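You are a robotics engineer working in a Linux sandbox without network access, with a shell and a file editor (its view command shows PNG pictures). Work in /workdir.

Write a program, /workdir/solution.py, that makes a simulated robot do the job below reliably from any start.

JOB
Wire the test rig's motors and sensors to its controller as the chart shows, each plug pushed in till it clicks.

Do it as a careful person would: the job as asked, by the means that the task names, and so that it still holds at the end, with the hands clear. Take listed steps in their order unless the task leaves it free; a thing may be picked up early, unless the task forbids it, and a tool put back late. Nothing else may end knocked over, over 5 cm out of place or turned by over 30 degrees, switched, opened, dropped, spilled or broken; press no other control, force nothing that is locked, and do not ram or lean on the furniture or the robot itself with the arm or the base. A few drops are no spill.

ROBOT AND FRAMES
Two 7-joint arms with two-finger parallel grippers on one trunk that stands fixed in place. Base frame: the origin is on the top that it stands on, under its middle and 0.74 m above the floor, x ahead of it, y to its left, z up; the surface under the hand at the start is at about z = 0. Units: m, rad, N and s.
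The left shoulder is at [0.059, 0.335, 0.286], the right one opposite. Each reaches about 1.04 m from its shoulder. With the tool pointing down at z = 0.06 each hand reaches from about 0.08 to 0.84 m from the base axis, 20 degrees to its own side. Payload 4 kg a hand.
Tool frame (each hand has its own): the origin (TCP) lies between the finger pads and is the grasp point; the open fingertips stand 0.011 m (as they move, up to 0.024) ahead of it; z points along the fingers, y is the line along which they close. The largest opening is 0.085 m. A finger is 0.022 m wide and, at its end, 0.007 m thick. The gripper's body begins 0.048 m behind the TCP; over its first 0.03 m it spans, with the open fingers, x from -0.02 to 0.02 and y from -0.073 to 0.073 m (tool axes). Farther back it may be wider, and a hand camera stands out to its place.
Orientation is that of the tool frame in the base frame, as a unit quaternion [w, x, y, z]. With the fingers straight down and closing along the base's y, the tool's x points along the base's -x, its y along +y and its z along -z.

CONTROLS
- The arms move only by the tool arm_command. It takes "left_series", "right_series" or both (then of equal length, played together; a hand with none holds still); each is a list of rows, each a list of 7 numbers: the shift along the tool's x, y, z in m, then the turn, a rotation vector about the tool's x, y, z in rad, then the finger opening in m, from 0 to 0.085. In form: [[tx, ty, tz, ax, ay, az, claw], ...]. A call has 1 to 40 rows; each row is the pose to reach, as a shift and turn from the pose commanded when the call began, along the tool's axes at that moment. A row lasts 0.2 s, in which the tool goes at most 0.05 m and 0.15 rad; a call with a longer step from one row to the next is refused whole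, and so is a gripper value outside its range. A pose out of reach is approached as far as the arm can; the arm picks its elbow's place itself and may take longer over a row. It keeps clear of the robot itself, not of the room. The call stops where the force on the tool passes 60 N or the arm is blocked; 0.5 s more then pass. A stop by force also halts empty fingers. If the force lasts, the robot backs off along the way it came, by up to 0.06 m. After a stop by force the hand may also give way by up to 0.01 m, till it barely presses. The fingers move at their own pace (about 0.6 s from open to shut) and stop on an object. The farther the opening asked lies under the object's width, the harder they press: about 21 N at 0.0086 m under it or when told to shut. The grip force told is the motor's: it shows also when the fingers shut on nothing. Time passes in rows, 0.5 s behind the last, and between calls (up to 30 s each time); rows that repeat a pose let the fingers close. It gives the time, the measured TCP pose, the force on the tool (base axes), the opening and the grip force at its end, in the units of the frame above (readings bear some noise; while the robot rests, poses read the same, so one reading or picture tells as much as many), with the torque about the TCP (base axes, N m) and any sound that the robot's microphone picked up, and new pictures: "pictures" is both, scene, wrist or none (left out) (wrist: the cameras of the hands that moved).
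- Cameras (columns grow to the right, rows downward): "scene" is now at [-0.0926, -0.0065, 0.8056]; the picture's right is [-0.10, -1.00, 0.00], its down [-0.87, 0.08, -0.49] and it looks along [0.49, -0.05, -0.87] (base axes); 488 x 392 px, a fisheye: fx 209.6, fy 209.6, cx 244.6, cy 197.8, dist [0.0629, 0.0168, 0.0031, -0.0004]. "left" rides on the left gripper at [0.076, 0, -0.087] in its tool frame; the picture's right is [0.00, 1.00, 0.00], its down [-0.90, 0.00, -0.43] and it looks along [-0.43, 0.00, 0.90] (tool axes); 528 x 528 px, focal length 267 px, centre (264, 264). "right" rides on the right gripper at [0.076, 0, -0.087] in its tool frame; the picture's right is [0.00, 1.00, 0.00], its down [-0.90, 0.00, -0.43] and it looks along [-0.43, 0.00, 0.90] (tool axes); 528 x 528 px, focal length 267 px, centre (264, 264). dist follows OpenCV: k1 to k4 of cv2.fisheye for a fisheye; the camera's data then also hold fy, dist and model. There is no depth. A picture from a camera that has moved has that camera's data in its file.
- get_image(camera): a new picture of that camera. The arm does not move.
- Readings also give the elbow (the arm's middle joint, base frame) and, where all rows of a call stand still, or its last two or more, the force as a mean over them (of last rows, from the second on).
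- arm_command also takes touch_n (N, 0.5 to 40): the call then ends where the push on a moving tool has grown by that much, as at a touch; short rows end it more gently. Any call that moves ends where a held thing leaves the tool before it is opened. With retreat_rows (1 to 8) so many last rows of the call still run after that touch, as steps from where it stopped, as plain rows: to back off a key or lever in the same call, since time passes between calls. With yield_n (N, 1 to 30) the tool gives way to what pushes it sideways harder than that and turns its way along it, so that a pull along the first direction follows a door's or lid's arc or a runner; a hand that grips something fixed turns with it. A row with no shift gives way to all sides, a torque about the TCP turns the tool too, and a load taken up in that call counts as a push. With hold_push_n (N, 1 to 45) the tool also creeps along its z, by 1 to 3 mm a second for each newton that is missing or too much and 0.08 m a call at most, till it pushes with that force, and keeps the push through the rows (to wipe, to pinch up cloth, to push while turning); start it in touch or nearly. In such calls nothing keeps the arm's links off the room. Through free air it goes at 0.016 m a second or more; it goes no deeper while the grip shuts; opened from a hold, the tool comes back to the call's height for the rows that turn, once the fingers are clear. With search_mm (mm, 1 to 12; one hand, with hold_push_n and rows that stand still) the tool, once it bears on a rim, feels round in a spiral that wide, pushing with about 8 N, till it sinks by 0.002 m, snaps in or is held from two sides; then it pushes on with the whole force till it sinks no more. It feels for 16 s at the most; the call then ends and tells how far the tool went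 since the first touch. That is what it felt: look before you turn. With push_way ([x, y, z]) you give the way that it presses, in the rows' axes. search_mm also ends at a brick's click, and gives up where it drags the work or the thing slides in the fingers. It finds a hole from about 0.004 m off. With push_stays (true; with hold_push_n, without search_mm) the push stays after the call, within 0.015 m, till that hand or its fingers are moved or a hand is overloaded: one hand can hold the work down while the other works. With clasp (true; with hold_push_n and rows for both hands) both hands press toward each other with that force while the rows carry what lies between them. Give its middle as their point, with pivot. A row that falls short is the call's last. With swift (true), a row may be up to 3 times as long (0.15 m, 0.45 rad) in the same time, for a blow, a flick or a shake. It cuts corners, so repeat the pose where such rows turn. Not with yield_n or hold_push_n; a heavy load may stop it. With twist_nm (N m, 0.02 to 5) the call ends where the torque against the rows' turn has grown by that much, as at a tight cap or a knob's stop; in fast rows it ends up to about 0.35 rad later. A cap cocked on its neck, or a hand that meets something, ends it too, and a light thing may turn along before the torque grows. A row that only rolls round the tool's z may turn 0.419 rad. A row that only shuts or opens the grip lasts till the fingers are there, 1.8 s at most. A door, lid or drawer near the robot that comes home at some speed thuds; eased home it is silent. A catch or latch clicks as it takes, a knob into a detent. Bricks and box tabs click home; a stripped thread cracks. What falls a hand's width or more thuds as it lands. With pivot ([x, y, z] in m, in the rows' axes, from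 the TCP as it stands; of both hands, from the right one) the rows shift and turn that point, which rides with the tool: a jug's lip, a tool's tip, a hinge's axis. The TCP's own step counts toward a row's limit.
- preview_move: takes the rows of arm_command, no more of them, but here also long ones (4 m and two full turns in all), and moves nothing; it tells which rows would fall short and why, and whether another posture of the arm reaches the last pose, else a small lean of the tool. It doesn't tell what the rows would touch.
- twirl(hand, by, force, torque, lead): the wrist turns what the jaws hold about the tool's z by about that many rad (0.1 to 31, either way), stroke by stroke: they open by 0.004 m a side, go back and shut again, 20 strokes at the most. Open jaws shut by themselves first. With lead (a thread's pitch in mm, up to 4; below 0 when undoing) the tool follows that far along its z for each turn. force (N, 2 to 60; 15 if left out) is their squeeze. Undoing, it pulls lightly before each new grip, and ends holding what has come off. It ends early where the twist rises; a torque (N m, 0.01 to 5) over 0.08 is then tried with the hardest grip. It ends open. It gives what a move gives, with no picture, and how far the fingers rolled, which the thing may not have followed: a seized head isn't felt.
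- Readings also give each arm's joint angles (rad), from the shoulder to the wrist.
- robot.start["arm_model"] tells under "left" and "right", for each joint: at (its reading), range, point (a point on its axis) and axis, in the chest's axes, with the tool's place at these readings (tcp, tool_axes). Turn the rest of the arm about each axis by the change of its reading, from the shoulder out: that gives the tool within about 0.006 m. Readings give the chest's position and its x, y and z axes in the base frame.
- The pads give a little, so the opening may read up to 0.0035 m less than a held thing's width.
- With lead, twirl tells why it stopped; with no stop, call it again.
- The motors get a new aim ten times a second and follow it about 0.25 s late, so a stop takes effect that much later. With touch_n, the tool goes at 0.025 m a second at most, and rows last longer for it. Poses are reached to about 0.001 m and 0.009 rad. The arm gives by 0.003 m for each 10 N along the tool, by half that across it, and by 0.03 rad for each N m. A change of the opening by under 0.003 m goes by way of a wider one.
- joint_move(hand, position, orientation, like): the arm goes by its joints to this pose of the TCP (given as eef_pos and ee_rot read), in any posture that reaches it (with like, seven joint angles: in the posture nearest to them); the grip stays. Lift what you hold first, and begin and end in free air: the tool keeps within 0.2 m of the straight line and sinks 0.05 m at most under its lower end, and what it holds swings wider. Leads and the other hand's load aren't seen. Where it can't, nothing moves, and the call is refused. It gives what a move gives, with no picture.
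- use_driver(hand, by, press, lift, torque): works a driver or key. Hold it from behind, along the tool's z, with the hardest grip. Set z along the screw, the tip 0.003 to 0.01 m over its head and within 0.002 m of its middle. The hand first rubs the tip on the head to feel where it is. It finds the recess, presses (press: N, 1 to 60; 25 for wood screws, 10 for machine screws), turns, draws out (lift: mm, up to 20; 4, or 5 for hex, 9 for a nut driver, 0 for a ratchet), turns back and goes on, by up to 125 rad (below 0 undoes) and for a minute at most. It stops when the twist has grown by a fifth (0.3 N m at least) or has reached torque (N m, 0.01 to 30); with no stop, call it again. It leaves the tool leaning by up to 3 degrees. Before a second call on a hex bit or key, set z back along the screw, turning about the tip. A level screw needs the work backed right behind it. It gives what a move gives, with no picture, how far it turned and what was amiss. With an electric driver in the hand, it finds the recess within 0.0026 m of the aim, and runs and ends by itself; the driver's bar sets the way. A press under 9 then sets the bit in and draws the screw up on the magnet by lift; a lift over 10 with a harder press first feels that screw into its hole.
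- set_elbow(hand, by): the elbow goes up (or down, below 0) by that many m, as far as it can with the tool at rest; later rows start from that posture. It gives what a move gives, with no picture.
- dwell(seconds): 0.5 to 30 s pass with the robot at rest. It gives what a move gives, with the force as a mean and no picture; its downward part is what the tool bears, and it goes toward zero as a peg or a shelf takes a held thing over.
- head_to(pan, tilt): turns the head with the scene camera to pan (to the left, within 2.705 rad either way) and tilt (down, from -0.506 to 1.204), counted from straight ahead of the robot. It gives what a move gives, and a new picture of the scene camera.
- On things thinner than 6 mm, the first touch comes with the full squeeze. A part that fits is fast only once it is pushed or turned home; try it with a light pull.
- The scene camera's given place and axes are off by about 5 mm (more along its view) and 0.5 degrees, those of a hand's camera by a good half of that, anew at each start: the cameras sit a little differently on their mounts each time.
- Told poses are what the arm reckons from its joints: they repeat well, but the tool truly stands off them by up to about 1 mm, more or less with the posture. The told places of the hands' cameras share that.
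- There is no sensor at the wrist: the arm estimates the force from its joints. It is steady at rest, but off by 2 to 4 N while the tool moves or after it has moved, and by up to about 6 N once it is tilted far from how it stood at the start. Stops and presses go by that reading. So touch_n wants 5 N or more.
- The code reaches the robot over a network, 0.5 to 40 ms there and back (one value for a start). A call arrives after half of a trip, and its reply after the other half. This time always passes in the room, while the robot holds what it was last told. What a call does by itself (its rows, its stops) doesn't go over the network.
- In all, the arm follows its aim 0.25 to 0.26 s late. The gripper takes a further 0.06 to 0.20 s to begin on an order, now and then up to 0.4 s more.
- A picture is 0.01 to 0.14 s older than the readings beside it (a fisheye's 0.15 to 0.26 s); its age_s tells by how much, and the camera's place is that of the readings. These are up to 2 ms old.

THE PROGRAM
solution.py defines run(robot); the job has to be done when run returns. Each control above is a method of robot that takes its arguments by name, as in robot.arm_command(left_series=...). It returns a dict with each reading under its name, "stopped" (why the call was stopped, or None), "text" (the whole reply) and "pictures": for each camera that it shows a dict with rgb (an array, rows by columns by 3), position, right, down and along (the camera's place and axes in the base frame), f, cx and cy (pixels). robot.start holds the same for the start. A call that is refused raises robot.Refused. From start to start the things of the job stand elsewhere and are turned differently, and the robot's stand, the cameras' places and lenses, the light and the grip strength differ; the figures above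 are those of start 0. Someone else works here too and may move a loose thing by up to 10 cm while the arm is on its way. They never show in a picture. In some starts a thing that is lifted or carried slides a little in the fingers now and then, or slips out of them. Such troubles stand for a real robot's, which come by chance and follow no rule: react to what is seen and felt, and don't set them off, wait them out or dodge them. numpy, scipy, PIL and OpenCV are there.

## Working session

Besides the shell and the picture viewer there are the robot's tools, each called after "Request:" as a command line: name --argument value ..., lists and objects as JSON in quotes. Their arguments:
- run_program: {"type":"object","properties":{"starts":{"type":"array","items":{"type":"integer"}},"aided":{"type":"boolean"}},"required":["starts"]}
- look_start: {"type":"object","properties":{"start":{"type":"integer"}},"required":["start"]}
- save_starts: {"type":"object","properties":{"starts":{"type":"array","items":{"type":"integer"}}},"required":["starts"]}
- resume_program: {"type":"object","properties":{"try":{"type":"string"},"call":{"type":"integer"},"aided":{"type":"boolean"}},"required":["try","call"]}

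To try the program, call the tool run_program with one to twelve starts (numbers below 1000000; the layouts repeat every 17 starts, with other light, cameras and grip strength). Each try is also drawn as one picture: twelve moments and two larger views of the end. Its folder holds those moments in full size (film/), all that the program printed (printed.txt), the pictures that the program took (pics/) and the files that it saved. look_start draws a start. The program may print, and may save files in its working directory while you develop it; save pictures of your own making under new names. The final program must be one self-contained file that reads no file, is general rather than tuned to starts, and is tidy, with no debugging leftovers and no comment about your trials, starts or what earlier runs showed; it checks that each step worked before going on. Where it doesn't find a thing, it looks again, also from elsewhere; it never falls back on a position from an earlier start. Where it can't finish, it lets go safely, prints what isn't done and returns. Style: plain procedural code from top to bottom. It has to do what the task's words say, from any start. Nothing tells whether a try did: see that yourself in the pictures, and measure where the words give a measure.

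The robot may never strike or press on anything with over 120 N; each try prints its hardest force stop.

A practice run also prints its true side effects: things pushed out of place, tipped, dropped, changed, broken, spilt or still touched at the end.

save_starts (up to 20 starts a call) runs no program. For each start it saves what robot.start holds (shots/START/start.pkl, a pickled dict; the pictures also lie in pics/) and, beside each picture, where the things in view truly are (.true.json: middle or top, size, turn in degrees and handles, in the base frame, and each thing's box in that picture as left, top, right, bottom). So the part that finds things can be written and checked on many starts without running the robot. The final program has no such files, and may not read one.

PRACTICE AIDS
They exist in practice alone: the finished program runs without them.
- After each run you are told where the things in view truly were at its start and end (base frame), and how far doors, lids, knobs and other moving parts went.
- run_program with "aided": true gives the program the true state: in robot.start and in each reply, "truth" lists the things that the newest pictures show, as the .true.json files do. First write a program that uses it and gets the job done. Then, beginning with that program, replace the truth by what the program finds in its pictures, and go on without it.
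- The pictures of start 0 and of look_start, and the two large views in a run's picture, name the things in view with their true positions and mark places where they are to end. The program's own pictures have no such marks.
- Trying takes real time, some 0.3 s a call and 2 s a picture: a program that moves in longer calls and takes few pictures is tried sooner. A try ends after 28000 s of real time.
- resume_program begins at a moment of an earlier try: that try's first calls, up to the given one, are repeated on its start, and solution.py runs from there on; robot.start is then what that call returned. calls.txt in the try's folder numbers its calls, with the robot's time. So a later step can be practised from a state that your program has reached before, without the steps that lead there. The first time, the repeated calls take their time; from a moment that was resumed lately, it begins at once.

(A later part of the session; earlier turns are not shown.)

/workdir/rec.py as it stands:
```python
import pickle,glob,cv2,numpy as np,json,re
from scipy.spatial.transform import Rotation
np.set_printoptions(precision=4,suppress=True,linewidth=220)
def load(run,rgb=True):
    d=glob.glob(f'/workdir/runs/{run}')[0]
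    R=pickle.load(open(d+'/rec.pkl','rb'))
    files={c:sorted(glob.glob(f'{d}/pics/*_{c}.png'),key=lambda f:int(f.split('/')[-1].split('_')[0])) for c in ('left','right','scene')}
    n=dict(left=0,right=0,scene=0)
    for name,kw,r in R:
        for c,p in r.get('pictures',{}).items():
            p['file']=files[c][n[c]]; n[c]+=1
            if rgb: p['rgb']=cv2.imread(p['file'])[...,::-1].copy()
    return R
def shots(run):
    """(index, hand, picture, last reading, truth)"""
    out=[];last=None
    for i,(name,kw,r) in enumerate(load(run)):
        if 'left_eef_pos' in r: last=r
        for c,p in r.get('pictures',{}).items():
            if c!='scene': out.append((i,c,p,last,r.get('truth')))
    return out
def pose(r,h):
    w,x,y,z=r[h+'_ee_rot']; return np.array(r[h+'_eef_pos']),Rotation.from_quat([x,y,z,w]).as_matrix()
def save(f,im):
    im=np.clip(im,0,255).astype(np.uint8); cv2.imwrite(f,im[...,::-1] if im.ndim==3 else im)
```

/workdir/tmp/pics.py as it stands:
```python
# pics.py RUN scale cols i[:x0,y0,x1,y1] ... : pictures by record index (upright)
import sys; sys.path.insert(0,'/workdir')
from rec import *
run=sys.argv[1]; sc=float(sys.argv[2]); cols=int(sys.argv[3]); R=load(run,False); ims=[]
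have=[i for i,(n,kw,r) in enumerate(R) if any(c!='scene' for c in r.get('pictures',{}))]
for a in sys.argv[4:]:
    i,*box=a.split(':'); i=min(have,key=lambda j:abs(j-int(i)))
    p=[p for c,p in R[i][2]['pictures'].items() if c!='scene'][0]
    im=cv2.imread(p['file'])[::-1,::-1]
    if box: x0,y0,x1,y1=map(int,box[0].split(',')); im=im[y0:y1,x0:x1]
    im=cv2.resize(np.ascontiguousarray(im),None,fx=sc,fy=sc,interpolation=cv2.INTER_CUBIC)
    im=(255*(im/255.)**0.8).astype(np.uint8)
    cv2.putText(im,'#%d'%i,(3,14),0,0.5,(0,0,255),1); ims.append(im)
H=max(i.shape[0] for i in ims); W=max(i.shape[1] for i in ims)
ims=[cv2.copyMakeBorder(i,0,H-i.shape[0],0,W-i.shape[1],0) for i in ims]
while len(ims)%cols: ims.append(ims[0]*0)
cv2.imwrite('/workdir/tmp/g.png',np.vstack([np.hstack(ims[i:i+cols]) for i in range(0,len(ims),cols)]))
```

Request:
run_program --starts '[129,130,132,133,135,136,138,139,141,144,145,146]' --aided true

```text
start 129: the program ran to its end; ended at 693 s after 364 calls; force stops 0; side effects: none; picture: runs/026_start129/film.png
truly, at the start (base frame, m): black lead middle [0.127, -0.02, 0.003]; lead plug middle [0.137, 0.201, 0.007], turned -3.0 degrees; lead plug middle [0.117, -0.242, 0.007], turned 177.0 degrees; black lead middle [0.231, 0.022, 0.003]; lead plug middle [0.267, 0.239, 0.007], turned -8.0 degrees; lead plug middle [0.194, -0.195, 0.007], turned 177.0 degrees; black lead middle [0.297, -0.183, 0.004]; lead plug middle [0.329, 0.035, 0.007], turned -7.0 degrees; lead plug middle [0.277, -0.402, 0.007], turned -178.0 degrees; black lead middle [0.229, -0.096, 0.003]; lead plug middle [0.268, 0.122, 0.007], turned -10.0 degrees; lead plug middle [0.186, -0.313, 0.007], turned 167.0 degrees; black lead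 middle [0.296, -0.077, 0.003]; lead plug middle [0.296, 0.142, 0.007], turned -8.0 degrees; lead plug middle [0.298, -0.298, 0.007], turned 173.0 degrees; wiring chart middle [0.59, -0.074, 0.133], turned -91.0 degrees
truly, at the end (base frame, m): black lead middle [0.282, 0.001, 0.033]; lead plug middle [0.334, 0.168, 0.036], turned -86.0 degrees; lead plug middle [0.339, -0.063, 0.036], turned -89.0 degrees; black lead middle [0.246, -0.229, 0.023]; lead plug middle [0.34, -0.096, 0.036], turned -89.0 degrees; lead plug middle [0.345, -0.361, 0.036], turned -89.0 degrees; black lead middle [0.251, -0.203, 0.018]; lead plug middle [0.341, -0.162, 0.036], turned -89.0 degrees; lead plug middle [0.344, -0.296, 0.036], turned -89.0 degrees; black lead middle [0.228, -0.174, 0.02]; lead plug middle [0.34, -0.13, 0.036], turned -87.0 degrees; lead plug middle [0.343, -0.231, 0.036], turned -89.0 degrees; black lead middle [0.287, -0.049, 0.029]; lead plug middle [0.333, 0.088, 0.036], turned -84.0 degrees; lead plug middle [0.337, -0.031, 0.036], turned -85.0 degrees

start 130: the program ran to its end; ended at 670 s after 369 calls; force stops 0; side effects: none; picture: runs/026_start130/film.png
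truly, at the start (base frame, m): black lead middle [0.185, -0.141, 0.003]; lead plug middle [0.196, 0.08, 0.007], turned -3.0 degrees; lead plug middle [0.174, -0.362, 0.007], turned 177.0 degrees; black lead middle [0.245, 0.024, 0.003]; lead plug middle [0.261, 0.245, 0.007], turned -4.0 degrees; lead plug middle [0.228, -0.197, 0.007], turned 176.0 degrees; black lead middle [0.286, -0.113, 0.003]; lead plug middle [0.276, 0.108, 0.007], turned 3.0 degrees; lead plug middle [0.296, -0.335, 0.007], turned -175.0 degrees; black lead middle [0.303, -0.041, 0.003]; lead plug middle [0.302, 0.18, 0.007], turned 0.0 degrees; lead plug middle [0.304, -0.263, 0.007], turned -179.0 degrees; black lead middle [0.354, -0.034, 0.003]; lead plug middle [0.36, 0.187, 0.007], turned -2.0 degrees; lead plug middle [0.347, -0.256, 0.007], turned 178.0 degrees; test rig middle [0.454, -0.064, 0.043], turned -88.0 degrees
truly, at the end (base frame, m): black lead middle [0.29, -0.2, 0.02]; lead plug middle [0.383, -0.066, 0.036], turned -88.0 degrees; lead plug middle [0.392, -0.331, 0.036], turned -88.0 degrees; black lead middle [0.276, 0.077, 0.017]; lead plug middle [0.375, 0.199, 0.036], turned -88.0 degrees; lead plug middle [0.382, -0.033, 0.036], turned -89.0 degrees; black lead middle [0.276, -0.137, 0.014]; lead plug middle [0.384, -0.1, 0.036], turned -87.0 degrees; lead plug middle [0.388, -0.201, 0.036], turned -88.0 degrees; black lead middle [0.287, 0.012, 0.016]; lead plug middle [0.377, 0.119, 0.036], turned -88.0 degrees; lead plug middle [0.381, -0.001, 0.036], turned -88.0 degrees; black lead middle [0.315, -0.147, 0.019]; lead plug middle [0.386, -0.132, 0.036], turned -89.0 degrees; lead plug middle [0.389, -0.265, 0.036], turned -91.0 degrees

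start 132: the program ran to its end; ended at 636 s after 343 calls; force stops 0; side effects: none; picture: runs/026_start132/film.png
truly, at the start (base frame, m): black lead middle [0.208, -0.038, 0.003]; lead plug middle [0.215, 0.181, 0.007], turned -4.0 degrees; lead plug middle [0.216, -0.258, 0.007], turned -176.0 degrees; black lead middle [0.191, 0.065, 0.005]; lead plug middle [0.156, 0.283, 0.007], turned 9.0 degrees; lead plug middle [0.238, -0.149, 0.007], turned -157.0 degrees; black lead middle [0.285, 0.091, 0.003]; lead plug middle [0.291, -0.13, 0.007], turned -177.0 degrees; black lead middle [0.259, 0.001, 0.003]; lead plug middle [0.245, 0.222, 0.007], turned 10.0 degrees; lead plug middle [0.252, -0.22, 0.007], turned 177.0 degrees; black lead middle [0.337, -0.008, 0.003]; lead plug middle [0.325, 0.213, 0.007], turned 3.0 degrees; lead plug middle [0.35, -0.229, 0.007], turned -177.0 degrees; wiring chart middle [0.629, 0.06, 0.133], turned -89.0 degrees; test rig middle [0.455, 0.023, 0.043], turned -89.0 degrees
truly, at the end (base frame, m): black lead middle [0.302, -0.082, 0.023]; lead plug middle [0.385, 0.022, 0.036], turned -88.0 degrees; lead plug middle [0.388, -0.242, 0.036], turned -92.0 degrees; black lead middle [0.285, 0.18, 0.017]; lead plug middle [0.384, 0.055, 0.036], turned -89.0 degrees; black lead middle [0.282, 0.112, 0.015]; black lead middle [0.273, -0.051, 0.016]; lead plug middle [0.385, -0.01, 0.036], turned -90.0 degrees; lead plug middle [0.386, -0.113, 0.036], turned -90.0 degrees; black lead middle [0.304, -0.059, 0.018]; lead plug middle [0.386, -0.043, 0.036], turned -90.0 degrees; lead plug middle [0.387, -0.177, 0.036], turned -90.0 degrees

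start 133: the program ran to its end; ended at 646 s after 336 calls; force stops 0; side effects: none; picture: runs/026_start133/film.png
truly, at the start (base frame, m): black lead middle [0.155, -0.022, 0.003]; lead plug middle [0.129, 0.198, 0.007], turned 7.0 degrees; lead plug middle [0.18, -0.242, 0.007], turned -173.0 degrees; black lead middle [0.243, 0.04, 0.003]; lead plug middle [0.248, 0.261, 0.007], turned -1.0 degrees; lead plug middle [0.239, -0.181, 0.007], turned 179.0 degrees; black lead middle [0.318, -0.141, 0.004]; lead plug middle [0.372, 0.073, 0.007], turned -21.0 degrees; lead plug middle [0.291, -0.36, 0.007], turned 175.0 degrees; black lead middle [0.315, -0.168, 0.003]; lead plug middle [0.31, 0.044, 0.007], turned -18.0 degrees; lead plug middle [0.346, -0.383, 0.007], turned -179.0 degrees; black lead middle [0.347, -0.033, 0.003]; lead plug middle [0.364, 0.187, 0.007], turned -12.0 degrees; lead plug middle [0.325, -0.252, 0.007], turned 169.0 degrees; test rig middle [0.464, 0.003, 0.043], turned -90.0 degrees
truly, at the end (base frame, m): black lead middle [0.288, 0.152, 0.017]; lead plug middle [0.39, 0.267, 0.036], turned -88.0 degrees; lead plug middle [0.393, 0.036, 0.036], turned -90.0 degrees; black lead middle [0.298, -0.132, 0.018]; lead plug middle [0.393, 0.003, 0.036], turned -89.0 degrees; lead plug middle [0.393, -0.262, 0.036], turned -90.0 degrees; black lead middle [0.303, -0.059, 0.016]; lead plug middle [0.393, -0.03, 0.036], turned -91.0 degrees; lead plug middle [0.393, -0.132, 0.036], turned -90.0 degrees; black lead middle [0.303, 0.087, 0.015]; lead plug middle [0.392, 0.188, 0.036], turned -89.0 degrees; lead plug middle [0.393, 0.068, 0.036], turned -88.0 degrees; black lead middle [0.325, -0.078, 0.016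]; lead plug middle [0.393, -0.062, 0.036], turned -92.0 degrees; lead plug middle [0.394, -0.197, 0.036], turned -91.0 degrees

start 135: the program ran to its end; ended at 501 s after 276 calls; force stops 0; side effects: none; picture: runs/026_start135/film.png
truly, at the start (base frame, m): black lead middle [0.177, 0.103, 0.003]; lead plug middle [0.197, 0.324, 0.007], turned -5.0 degrees; lead plug middle [0.157, -0.117, 0.007], turned 175.0 degrees; black lead middle [0.226, 0.033, 0.003]; lead plug middle [0.214, 0.254, 0.007], turned 3.0 degrees; lead plug middle [0.236, -0.189, 0.007], turned -177.0 degrees; black lead middle [0.298, -0.067, 0.003]; lead plug middle [0.27, 0.153, 0.007], turned 7.0 degrees; lead plug middle [0.327, -0.286, 0.007], turned -172.0 degrees; black lead middle [0.308, 0.074, 0.004]; lead plug middle [0.292, 0.294, 0.007], turned 3.0 degrees; lead plug middle [0.352, -0.143, 0.007], turned -159.0 degrees; black lead middle [0.333, 0.009, 0.003]; lead plug middle [0.336, 0.23, 0.007], turned -1.0 degrees; lead plug middle [0.33, -0.212, 0.007], turned -179.0 degrees; test rig middle [0.448, -0.022, 0.043], turned -87.0 degrees
truly, at the end (base frame, m): black lead middle [0.267, 0.121, 0.018]; lead plug middle [0.365, 0.24, 0.036], turned -87.0 degrees; lead plug middle [0.376, 0.008, 0.036], turned -87.0 degrees; black lead middle [0.288, -0.161, 0.018]; lead plug middle [0.377, -0.025, 0.036], turned -87.0 degrees; lead plug middle [0.389, -0.29, 0.036], turned -88.0 degrees; black lead middle [0.29, 0.04, 0.017]; lead plug middle [0.368, 0.159, 0.036], turned -86.0 degrees; lead plug middle [0.374, 0.04, 0.036], turned -87.0 degrees; black lead middle [0.311, -0.053, 0.019]; lead plug middle [0.379, -0.058, 0.036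], turned -87.0 degrees; lead plug middle [0.383, -0.16, 0.036], turned -87.0 degrees; black lead middle [0.299, -0.115, 0.019]; lead plug middle [0.38, -0.091, 0.036], turned -88.0 degrees; lead plug middle [0.386, -0.225, 0.036], turned -88.0 degrees

start 136: the program ran to its end; ended at 666 s after 350 calls; force stops 0; side effects: none; picture: runs/026_start136/film.png
truly, at the start (base frame, m): black lead middle [0.16, -0.123, 0.003]; lead plug middle [0.088, 0.084, 0.007], turned 16.0 degrees; black lead middle [0.15, 0.028, 0.004]; lead plug middle [0.184, 0.243, 0.007], turned 2.0 degrees; lead plug middle [0.102, -0.185, 0.007], turned 178.0 degrees; black lead middle [0.217, 0.031, 0.003]; lead plug middle [0.22, 0.253, 0.007], turned -1.0 degrees; black lead middle [0.242, -0.035, 0.003]; lead plug middle [0.244, 0.187, 0.007], turned -1.0 degrees; black lead middle [0.286, -0.038, 0.003]; lead plug middle [0.281, 0.184, 0.007], turned 1.0 degrees; lead plug middle [0.291, -0.259, 0.007], turned -179.0 degrees; wiring chart middle [0.582, -0.005, 0.133], turned -88.0 degrees; test rig middle [0.401, -0.029, 0.043], turned -92.0 degrees; cleaning caddy middle [0.33, 0.485, 0.023], turned -90.0 degrees
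truly, at the end (base frame, m): black lead middle [0.242, -0.057, 0.022]; lead plug middle [0.33, -0.06, 0.036], turned -92.0 degrees; lead plug middle [0.327, -0.162, 0.036], turned -92.0 degrees; black lead middle [0.231, -0.158, 0.018]; lead plug middle [0.331, -0.028, 0.036], turned -91.0 degrees; lead plug middle [0.322, -0.292, 0.036], turned -93.0 degrees; black lead middle [0.232, 0.121, 0.016]; lead plug middle [0.339, 0.238, 0.036], turned -92.0 degrees; lead plug middle [0.332, 0.006, 0.036], turned -92.0 degrees; black lead middle [0.236, -0.111, 0.017]; lead plug middle [0.329, -0.093, 0.036], turned -92.0 degrees; lead plug middle [0.325, -0.227, 0.036], turned -93.0 degrees; black lead middle [0.237, 0.059, 0.016]; lead plug middle [0.335, 0.157, 0.036], turned -89.0 degrees; lead plug middle [0.333, 0.039, 0.036], turned -91.0 degrees

start 138: the program ran to its end; ended at 585 s after 321 calls; force stops 0; side effects: none; picture: runs/026_start138/film.png
truly, at the start (base frame, m): black lead middle [0.252, -0.086, 0.004]; lead plug middle [0.182, 0.122, 0.007], turned 15.0 degrees; lead plug middle [0.304, -0.298, 0.007], turned -165.0 degrees; black lead middle [0.215, 0.078, 0.003]; lead plug middle [0.208, 0.299, 0.007], turned 4.0 degrees; lead plug middle [0.201, -0.142, 0.007], turned 175.0 degrees; black lead middle [0.28, -0.03, 0.004]; lead plug middle [0.267, 0.187, 0.007], turned 14.0 degrees; lead plug middle [0.235, -0.244, 0.007], turned 161.0 degrees; black lead middle [0.304, 0.005, 0.003]; lead plug middle [0.309, 0.227, 0.007], turned -1.0 degrees; lead plug middle [0.298, -0.216, 0.007], turned 179.0 degrees; black lead middle [0.388, 0.148, 0.003]; lead plug middle [0.428, 0.366, 0.007], turned -11.0 degrees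; lead plug middle [0.349, -0.07, 0.007], turned 170.0 degrees; test rig middle [0.448, 0.001, 0.045], turned -89.0 degrees
truly, at the end (base frame, m): black lead middle [0.294, -0.108, 0.022]; lead plug middle [0.397, 0.008, 0.036], turned -93.0 degrees; lead plug middle [0.382, -0.257, 0.036], turned -95.0 degrees; black lead middle [0.323, 0.126, 0.029]; lead plug middle [0.412, 0.272, 0.036], turned -93.0 degrees; lead plug middle [0.399, 0.041, 0.036], turned -94.0 degrees; black lead middle [0.279, -0.069, 0.016]; lead plug middle [0.395, -0.025, 0.036], turned -93.0 degrees; lead plug middle [0.39, -0.128, 0.036], turned -93.0 degrees; black lead middle [0.292, -0.084, 0.016]; lead plug middle [0.393, -0.058, 0.036], turned -94.0 degrees; lead plug middle [0.386, -0.192, 0.036], turned -93.0 degrees; black lead middle [0.309, 0.09, 0.02]; lead plug middle [0.406, 0.192, 0.036], turned -91.0 degrees; lead plug middle [0.401, 0.073, 0.036], turned -93.0 degrees

start 139: the program ran to its end; ended at 1040 s after 536 calls; force stops 0; side effects: none; picture: runs/026_start139/film.png
truly, at the start (base frame, m): black lead middle [0.166, 0.038, 0.003]; lead plug middle [0.202, 0.256, 0.007], turned -9.0 degrees; lead plug middle [0.13, -0.181, 0.007], turned 171.0 degrees; black lead middle [0.233, 0.103, 0.003]; lead plug middle [0.243, 0.324, 0.007], turned -3.0 degrees; lead plug middle [0.223, -0.119, 0.007], turned 177.0 degrees; black lead middle [0.269, 0.052, 0.003]; lead plug middle [0.277, 0.273, 0.007], turned -2.0 degrees; lead plug middle [0.261, -0.169, 0.007], turned 178.0 degrees; black lead middle [0.333, 0.166, 0.004]; lead plug middle [0.352, 0.386, 0.007], turned -5.0 degrees; lead plug middle [0.316, -0.054, 0.007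], turned 175.0 degrees; black lead middle [0.333, 0.009, 0.004]; lead plug middle [0.344, 0.228, 0.007], turned -7.0 degrees; lead plug middle [0.32, -0.212, 0.007], turned 175.0 degrees; test rig middle [0.436, 0.014, 0.043], turned -89.0 degrees
truly, at the end (base frame, m): black lead middle [0.269, 0.133, 0.021]; lead plug middle [0.365, 0.048, 0.036], turned -93.0 degrees; black lead middle [0.271, -0.121, 0.022]; lead plug middle [0.366, 0.014, 0.036], turned -90.0 degrees; lead plug middle [0.369, -0.251, 0.036], turned -90.0 degrees; black lead middle [0.251, 0.133, 0.017]; lead plug middle [0.366, 0.08, 0.036], turned -89.0 degrees; black lead middle [0.268, -0.135, 0.017]; lead plug middle [0.366, -0.02, 0.036], turned -88.0 degrees; black lead middle [0.262, -0.116, 0.016]; lead plug middle [0.367, -0.052, 0.036], turned -91.0 degrees; lead plug middle [0.368, -0.121, 0.036], turned -89.0 degrees

start 141: the program ran to its end; ended at 600 s after 316 calls; force stops 0; side effects: none; picture: runs/026_start141/film.png
truly, at the start (base frame, m): black lead middle [0.194, 0.157, 0.003]; lead plug middle [0.216, 0.377, 0.007], turned -6.0 degrees; lead plug middle [0.172, -0.064, 0.007], turned 174.0 degrees; black lead middle [0.257, 0.148, 0.003]; lead plug middle [0.271, 0.369, 0.007], turned -4.0 degrees; lead plug middle [0.244, -0.073, 0.007], turned 176.0 degrees; black lead middle [0.26, 0.046, 0.003]; lead plug middle [0.275, 0.267, 0.007], turned -4.0 degrees; lead plug middle [0.244, -0.175, 0.007], turned 176.0 degrees; black lead middle [0.317, -0.013, 0.003]; lead plug middle [0.319, 0.209, 0.007], turned -1.0 degrees; lead plug middle [0.314, -0.234, 0.007], turned 179.0 degrees; black lead middle [0.347, 0.07, 0.003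]; lead plug middle [0.356, 0.292, 0.007], turned -2.0 degrees; lead plug middle [0.337, -0.151, 0.007], turned 178.0 degrees; test rig middle [0.452, 0.042, 0.043], turned -89.0 degrees
truly, at the end (base frame, m): black lead middle [0.285, -0.091, 0.021]; lead plug middle [0.382, 0.041, 0.036], turned -89.0 degrees; lead plug middle [0.385, -0.224, 0.036], turned -89.0 degrees; black lead middle [0.276, 0.185, 0.018]; lead plug middle [0.376, 0.306, 0.036], turned -88.0 degrees; lead plug middle [0.381, 0.074, 0.036], turned -89.0 degrees; black lead middle [0.269, -0.043, 0.016]; lead plug middle [0.382, 0.008, 0.036], turned -89.0 degrees; lead plug middle [0.384, -0.095, 0.036], turned -89.0 degrees; black lead middle [0.279, 0.133, 0.014]; lead plug middle [0.378, 0.226, 0.036], turned -88.0 degrees; lead plug middle [0.38, 0.106, 0.036], turned -88.0 degrees; black lead middle [0.311, -0.035, 0.021]; lead plug middle [0.383, -0.025, 0.036], turned -90.0 degrees; lead plug middle [0.385, -0.159, 0.036], turned -91.0 degrees

start 144: the program ran to its end; ended at 677 s after 353 calls; force stops 0; side effects: none; picture: runs/026_start144/film.png
truly, at the start (base frame, m): black lead middle [0.204, -0.099, 0.003]; lead plug middle [0.196, 0.122, 0.007], turned 2.0 degrees; lead plug middle [0.211, -0.321, 0.007], turned -178.0 degrees; black lead middle [0.234, 0.007, 0.003]; lead plug middle [0.24, 0.228, 0.007], turned -2.0 degrees; lead plug middle [0.228, -0.215, 0.007], turned 178.0 degrees; black lead middle [0.26, -0.111, 0.003]; lead plug middle [0.269, 0.11, 0.007], turned -2.0 degrees; lead plug middle [0.251, -0.333, 0.007], turned 178.0 degrees; black lead middle [0.308, -0.101, 0.003]; lead plug middle [0.304, 0.121, 0.007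], turned 1.0 degrees; lead plug middle [0.312, -0.322, 0.007], turned -179.0 degrees; black lead middle [0.335, -0.026, 0.003]; lead plug middle [0.323, 0.195, 0.007], turned 3.0 degrees; lead plug middle [0.347, -0.247, 0.007], turned -177.0 degrees; wiring chart middle [0.621, -0.085, 0.133], turned -95.0 degrees
truly, at the end (base frame, m): black lead middle [0.287, -0.149, 0.026]; lead plug middle [0.366, -0.05, 0.036], turned -91.0 degrees; lead plug middle [0.362, -0.314, 0.036], turned -94.0 degrees; black lead middle [0.272, 0.079, 0.017]; lead plug middle [0.368, 0.215, 0.036], turned -90.0 degrees; lead plug middle [0.366, -0.017, 0.036], turned -90.0 degrees; black lead middle [0.265, -0.095, 0.02]; lead plug middle [0.364, -0.082, 0.036], turned -91.0 degrees; lead plug middle [0.365, -0.185, 0.036], turned -90.0 degrees; black lead middle [0.273, -0.133, 0.017]; lead plug middle [0.365, -0.115, 0.036], turned -92.0 degrees; lead plug middle [0.363, -0.249, 0.036], turned -93.0 degrees; black lead middle [0.273, 0.033, 0.015]; lead plug middle [0.367, 0.135, 0.036], turned -88.0 degrees; lead plug middle [0.366, 0.016, 0.036], turned -90.0 degrees

start 145: the program ran to its end; ended at 566 s after 306 calls; force stops 0; side effects: none; picture: runs/026_start145/film.png
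truly, at the start (base frame, m): black lead middle [0.178, -0.079, 0.003]; lead plug middle [0.181, 0.143, 0.007], turned -1.0 degrees; black lead middle [0.245, 0.08, 0.003]; lead plug middle [0.246, 0.301, 0.007], turned 0.0 degrees; lead plug middle [0.243, -0.142, 0.007], turned 180.0 degrees; black lead middle [0.358, -0.076, 0.003]; lead plug middle [0.362, 0.145, 0.007], turned -1.0 degrees; lead plug middle [0.354, -0.298, 0.007], turned 179.0 degrees; black lead middle [0.293, -0.069, 0.003]; lead plug middle [0.293, 0.152, 0.007], turned 0.0 degrees; lead plug middle [0.293, -0.291, 0.007], turned 180.0 degrees; black lead middle [0.318, 0.073, 0.003]; lead plug middle [0.31, 0.294, 0.007], turned 2.0 degrees; lead plug middle [0.326, -0.149, 0.007], turned -178.0 degrees; test rig middle [0.459, 0.004, 0.043], turned -89.0 degrees; wiring chart middle [0.636, -0.003, 0.133], turned -91.0 degrees
truly, at the end (base frame, m): black lead middle [0.294, -0.129, 0.02]; lead plug middle [0.389, 0.003, 0.036], turned -89.0 degrees; lead plug middle [0.393, -0.263, 0.036], turned -89.0 degrees; black lead middle [0.283, 0.149, 0.018]; lead plug middle [0.383, 0.268, 0.036], turned -89.0 degrees; lead plug middle [0.388, 0.036, 0.036], turned -89.0 degrees; black lead middle [0.306, -0.083, 0.016]; lead plug middle [0.39, -0.063, 0.036], turned -89.0 degrees; lead plug middle [0.392, -0.197, 0.036], turned -91.0 degrees; black lead middle [0.287, -0.074, 0.014]; lead plug middle [0.389, -0.03, 0.036], turned -89.0 degrees; lead plug middle [0.39, -0.133, 0.036], turned -89.0 degrees; black lead middle [0.292, 0.085, 0.018]; lead plug middle [0.385, 0.188, 0.036], turned -88.0 degrees; lead plug middle [0.387, 0.068, 0.036], turned -89.0 degrees

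start 146: the program ran to its end; ended at 871 s after 434 calls; force stops 0; side effects: none; picture: runs/026_start146/film.png
truly, at the start (base frame, m): black lead middle [0.127, -0.02, 0.003]; lead plug middle [0.137, 0.201, 0.007], turned -3.0 degrees; lead plug middle [0.117, -0.242, 0.007], turned 177.0 degrees; black lead middle [0.231, 0.022, 0.003]; lead plug middle [0.266, 0.24, 0.007], turned -8.0 degrees; lead plug middle [0.194, -0.194, 0.007], turned 177.0 degrees; black lead middle [0.297, -0.183, 0.004]; lead plug middle [0.329, 0.035, 0.007], turned -7.0 degrees; lead plug middle [0.277, -0.402, 0.007], turned -178.0 degrees; black lead middle [0.229, -0.096, 0.003]; lead plug middle [0.268, 0.122, 0.007], turned -10.0 degrees; lead plug middle [0.186, -0.313, 0.007], turned 167.0 degrees; black lead middle [0.296, -0.077, 0.003]; lead plug middle [0.296, 0.143, 0.007], turned -8.0 degrees; lead plug middle [0.298, -0.298, 0.007], turned 173.0 degrees; wiring chart middle [0.59, -0.074, 0.133], turned -91.0 degrees
truly, at the end (base frame, m): black lead middle [0.233, 0.055, 0.017]; lead plug middle [0.334, 0.169, 0.036], turned -89.0 degrees; lead plug middle [0.339, -0.063, 0.036], turned -90.0 degrees; black lead middle [0.246, -0.231, 0.022]; lead plug middle [0.34, -0.096, 0.036], turned -89.0 degrees; lead plug middle [0.346, -0.361, 0.036], turned -89.0 degrees; black lead middle [0.244, -0.194, 0.018]; lead plug middle [0.341, -0.162, 0.036], turned -89.0 degrees; lead plug middle [0.343, -0.295, 0.036], turned -92.0 degrees; black lead middle [0.236, -0.169, 0.016]; lead plug middle [0.341, -0.129, 0.036], turned -88.0 degrees; lead plug middle [0.342, -0.232, 0.036], turned -86.0 degrees; black lead middle [0.251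, -0.028, 0.015]; lead plug middle [0.335, 0.089, 0.036], turned -87.0 degrees; lead plug middle [0.337, -0.031, 0.036], turned -85.0 degrees
```

```bash
cd /workdir; python tmp/verify.py 026; grep -n "HOOKED\|POSTURE\|JAMMED\|NO PLAN" runs/026_*/log.txt | cut -c1-140; python tmp/lg.py 026_start139 | cut -c1-250
```

```text
026_start129 OK  depth -70.7 res -1.8..1.1
026_start130 OK  depth -70.9 res -0.6..0.7
026_start132 OK  depth -70.6 res -0.7..0.6
026_start133 OK  depth -71.3 res -1.3..0.7
026_start135 OK  depth -71.2 res -0.6..0.5
026_start136 OK  depth -71.2 res -1.3..0.3
026_start138 OK  depth -70.2 res -1.1..0.5
026_start139 BAD [['ARM', 'B'], ['1', 'RNG'], ['WHL', 'A'], ['2', 'COL'], ['3', 'TCH']] depth -71.2 res -0.7..0.9
026_start141 OK  depth -70.7 res -1.0..0.7
026_start144 OK  depth -70.8 res -1.0..1.1
026_start145 OK  depth -70.7 res -0.8..0.7
026_start146 OK  depth -70.5 res -1.0..0.8
runs/026_start129/log.txt:142:#251 t487 HOOKED [ 0.3305 -0.1282  0.1262] [-1.7  3.  -0. ] stopped in row 4 (right hand): the force on the to
runs/026_start130/log.txt:22:#50 t100 HOOKED [ 0.3819 -0.2685  0.1603] [ 2.1 -1.1  0. ] None
runs/026_start139/log.txt:191:#325 t627 HOOKED [ 0.4005 -0.3602  0.0669] [-3.3  1.2 -0. ] stopped in row 1 (right hand): the arm was blocked
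#29 insert left [.321 -.209] -1.68 p .08 r .1 s -.201 c -.63 T | gap 0.0157 tips 0.0050 | *left the tool* | carry stopped [.304 -.188 .09] . [-.8 -.1 -1.10]
#46 insert left [.317 -.051] -1.66 p .08 r .1 s -.201 c -.342 T | cl .33 | gap 0.0157 tips 0.0045 | gap 0.0157 | roll .04 | p.71T | ok
#70 shift right [.29 -.094 .002] 1.71 by:cable turn:. p . r . s -.067 c 2.26 F [.303 .106] 1.41 | tot [1.27 21.3] .78 1.08 | cl 3.8
#76 shift right [.283 -.015 .002] 1.58 by:cable turn:. p . r . s -.067 c 2.14 F [.29 .047] 1.37 | tot [1.49 21.3] .82 1.08 | cl 2.79
#82 shift right [.283 .005 .002] 1.53 by:cable turn:. p . r . s -.067 c 2.52 F [.305 .152] 1.25 | tot [1.81 21.4] .84 1.08 | cl .335 | gap 0.0029 tips 0.0011
#96 shift right [.309 .151] 1.36 p .08 r . s -.067 c 3.2 F [.324 .061] .74 | tot [.268 21.3] .78 1.08 | cl 1.00
#102 shift right [.308 .151] 1.36 by:boot p .08 r . s -.067 c 3.7 F [.323 .061] .73 | tot [.106 21.4] .83 1.08 | cl 1.27
#120 shift right [.308 .151] 1.34 p .08 r . s -.067 c 4.0 F [.323 .061] .75 | tot [.289 21.5] .69 1.08 | cl 1.00
#129 shift right [.309 .152] 1.30 by:boot p .08 r . s -.067 c 4.6 F [.324 .062] .73 | tot [.199 21.5] .74 1.08 | cl 1.40
#140 shift right [.309 .152] 1.25 p .08 r . s -.067 c 4.8 F [.309 .062] .84 | tot [.024 21.4] .74 1.08 | cl 1.03
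#149 shift right [.31 .152] 1.28 by:boot p .08 r . s -.067 c 5.3 F [.326 .062] .72 | tot [.204 21.3] .81 1.08 | cl 1.40
#160 shift right [.261 .035 .002] 1.13 by:cable turn:. p . r . s -.067 c 3.9 F [.295 .017] 1.46 | tot [.147 21.5] .71 1.08 | cl 2.34 | gap 0.0055 tips 0.0027
#172 shift right [.31 .152] 1.27 p .08 r . s -.067 c 5.6 F [.325 .062] .73 | tot [.397 21.5] .71 1.08 | cl 1.02
#192 shift right [.242 -.021 .002] 1.30 by:cable turn:. p . r . s -.067 c 5.8 F [.294 .018] 1.46 | tot [.244 21.4] .77 1.08 | cl 1.34 | gap 0.0029 tips 0.0016
#207 shift left [.217 -.191 .002] 1.40 by:cable turn:3.1 p . r . s -.067 c 2.05 T [.297 -.048] 1.57 | tot [.241 20.4] 2.76 . | cl .2 | gap 0.0023 tips 0.0004
#223 shift right [.269 -.04] 1.60 by:boot p .08 r . s -.067 c .83 T [.299 -.085] 1.14 | tot [6.2 20.4] 2.80 . | cl .295 | gap 0.0029 tips 0.0057
#239 insert left [.32 -.068] .77 p .08 r . s -.067 c . T | tot [1.88 22.7] 3.1 . | cl .365 | p-.396T | ok
#263 insert right [.275 .271] 1.56 p .08 r . s .185 c 1.78 T | p-.252T | ok
#286 insert left [.234 -.166] -1.63 p .08 r . s .066 c .205 T | tot [15.6 15.6] .81 -. | cl .55 | p.25T | ok
#309 insert right [.407 -.371] -.62 p .08 r . s -.135 c 2.46 T | *blocked* | carry stopped [.403 -.367 .03] .015 [-.3 3.2 -1.30] | *blocked* | *blocked* | HOOKED [.401 -.36 .067] [-3.3 1.20 -0.] stopped in row 1 (right hand): the arm was blocked (upp
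#331 shift left [.405 -.37] -.63 p .3 r . s -.135 c 3.2 T [.285 -.355] -1.27
#346 insert left [.287 -.361] -.76 p .08 r . s -.135 c 2.84 T | p-.376T | ok
#370 insert right [.263 -.049] 1.21 p .08 r . s -.034 c .098 T | tot [14.9 14.9] 12.0 . | cl .232 | fit 3.8 -.18 3.9 | touch T [-.7 1.40 -.5] | felt -.193 | p.53T | ok
#395 insert right [.201 .255] 1.37 p .08 r . s .265 c 4.8 T | p1.03F | s.52 | ok
#420 insert left [.146 -.061] -1.75 p .08 r . s .033 c . T | tot [19.7 22.9] .62 . | p-.065T | ok
#443 insert left [.207 -.114] -1.62 p .08 r . s -.266 c 8.6 T | cl .4 | p-.53T | ok
#467 insert right [.237 .117] 1.45 p .08 r . s -. c .143 T | tot [] .64 . | cl 1.19
#473 shift right [.237 .118] 1.45 by:boot p .08 r . s -. c .89 T [.267 .013] 1.09 | tot [] .65 . | cl .241 | gap 0.0023 tips 0.0055 | carry stopped [.25 .005 .058] .002 [1.80 5.2 .6]
#488 shift right [.223 .009 .002] 1.54 by:cable turn:. p . r . s -. c 1.30 T [.231 -.014] 1.57 | tot [] .66 . | gap 0.0032 tips 0.0007
#503 insert left [.236 -.016] .8 p .08 r . s -. c . T | tot [] .75 . | p-.463T | ok
```

```bash
cd /workdir && python tmp/pics.py 026_start139 2.0 2 28:60,200,500,400 45:60,200,500,400 69:60,200,500,400 95:60,200,500,400 206:60,200,500,400 222:60,200,500,400 238:60,200,500,400 262:60,200,500,400; cat tmp/who.py; python tmp/who.py 026_start139 | head -24
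```

```text
# who.py RUN: for each PLAN, the true lead of the chosen plug and where that lead's other end is
import sys; sys.path.insert(0,'/workdir')
from rec import *
run=sys.argv[1]; R=load(run,False); log=open(f'/workdir/runs/{run}/log.txt').read().split('\n'); tot=''
for l in log:
    if ' totals ' in l: tot+=l.split('totals')[1]
    m=re.match(r'#(\d+) t\d+ PLAN (\w+) \w+ \{at:\[(.*?)\].* socket (\S+) cost \S+ (\w+)',l)
    if not m: continue
    i=int(m.group(1)); at=np.array(m.group(3).split(),float)
    T=[r['truth'] for n,kw,r in R[:i+1] if n=='get_image' and r.get('truth')][-1]; leads=[]
    for t in T:
        if t['name']=='black lead': leads.append([])
        if t['name']=='lead plug': leads[-1].append(np.array(t['centre']))
    d,k,j=min((np.linalg.norm(p-at),k,j) for k,L in enumerate(leads) for j,p in enumerate(L))
    print(i,m.group(2),m.group(4),m.group(5),'lead',k,'d %.0f'%(d*1000),'other end',[p.tolist() for n,p in enumerate(leads[k]) if n!=j],tot); tot=''
29 insert -0.2005 True lead 4 d 3 other end [[0.344, 0.228, 0.007]] 
46 insert -0.2005 True lead 3 d 3 other end [[0.352, 0.386, 0.007]] 
70 shift -0.0671 False lead 1 d 72 other end [[0.243, 0.324, 0.007]]  [ 1.2669 21.3276] 0.7794 1.0772
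76 shift -0.0671 False lead 1 d 120 other end [[0.243, 0.324, 0.007]]  [ 1.4885 21.2581] 0.8156 1.0772
82 shift -0.0671 False lead 1 d 138 other end [[0.243, 0.324, 0.007]]  [ 1.8067 21.3978] 0.8410 1.0772
96 shift -0.0671 False lead 3 d 2 other end [[0.367, -0.186, 0.036]]  [ 0.2682 21.3322] 0.7842 1.0772
102 shift -0.0671 False lead 3 d 2 other end [[0.367, -0.186, 0.036]]  [ 0.1061 21.4266] 0.8339 1.0772
120 shift -0.0671 False lead 3 d 2 other end [[0.367, -0.186, 0.036]]  [ 0.2893 21.4857] 0.6870 1.0772
129 shift -0.0671 False lead 3 d 2 other end [[0.367, -0.186, 0.036]]  [ 0.1991 21.453 ] 0.7423 1.0772
140 shift -0.0671 False lead 3 d 2 other end [[0.367, -0.186, 0.036]]  [ 0.0238 21.3957] 0.7422 1.0772
149 shift -0.0671 False lead 3 d 3 other end [[0.367, -0.186, 0.036]]  [ 0.2044 21.3442] 0.8131 1.0772
160 shift -0.0671 False lead 4 d 109 other end [[0.344, -0.269, 0.007]]  [ 0.1471 21.5094] 0.7088 1.0772
172 shift -0.0671 False lead 3 d 2 other end [[0.367, -0.186, 0.036]]  [ 0.3969 21.4999] 0.7117 1.0772
192 shift -0.0671 False lead 1 d 100 other end [[0.243, 0.324, 0.007]]  [ 0.2442 21.3744] 0.7745 1.0772
207 shift -0.0671 True lead 2 d 36 other end [[0.277, 0.273, 0.007]]  [ 0.2408 20.3552] 2.7593 0.0000
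223 shift -0.0671 True lead 3 d 4 other end [[0.367, -0.187, 0.036]]  [ 6.2369 20.3904] 2.8027 0.0000
239 insert -0.0671 True lead 4 d 2 other end [[0.411, -0.372, 0.007]]  [ 1.88   22.7047] 3.1405 0.0000
263 insert 0.1846 True lead 2 d 2 other end [[0.233, -0.168, 0.007]] 
286 insert 0.0656 True lead 2 d 2 other end [[0.363, 0.199, 0.036]]  [15.6087 15.6087] 0.8136 -0.0000
309 insert -0.1352 True lead 4 d 2 other end [[0.366, -0.052, 0.036]] 
331 shift -0.1352 True lead 4 d 3 other end [[0.366, -0.052, 0.036]] 
346 insert -0.1352 True lead 4 d 1 other end [[0.366, -0.052, 0.036]] 
370 insert -0.0339 True lead 3 d 2 other end [[0.368, -0.187, 0.036]]  [14.8806 14.8806] 12.0000 0.0000
395 insert 0.2648 True lead 0 d 2 other end [[0.13, -0.18, 0.007]] 
```

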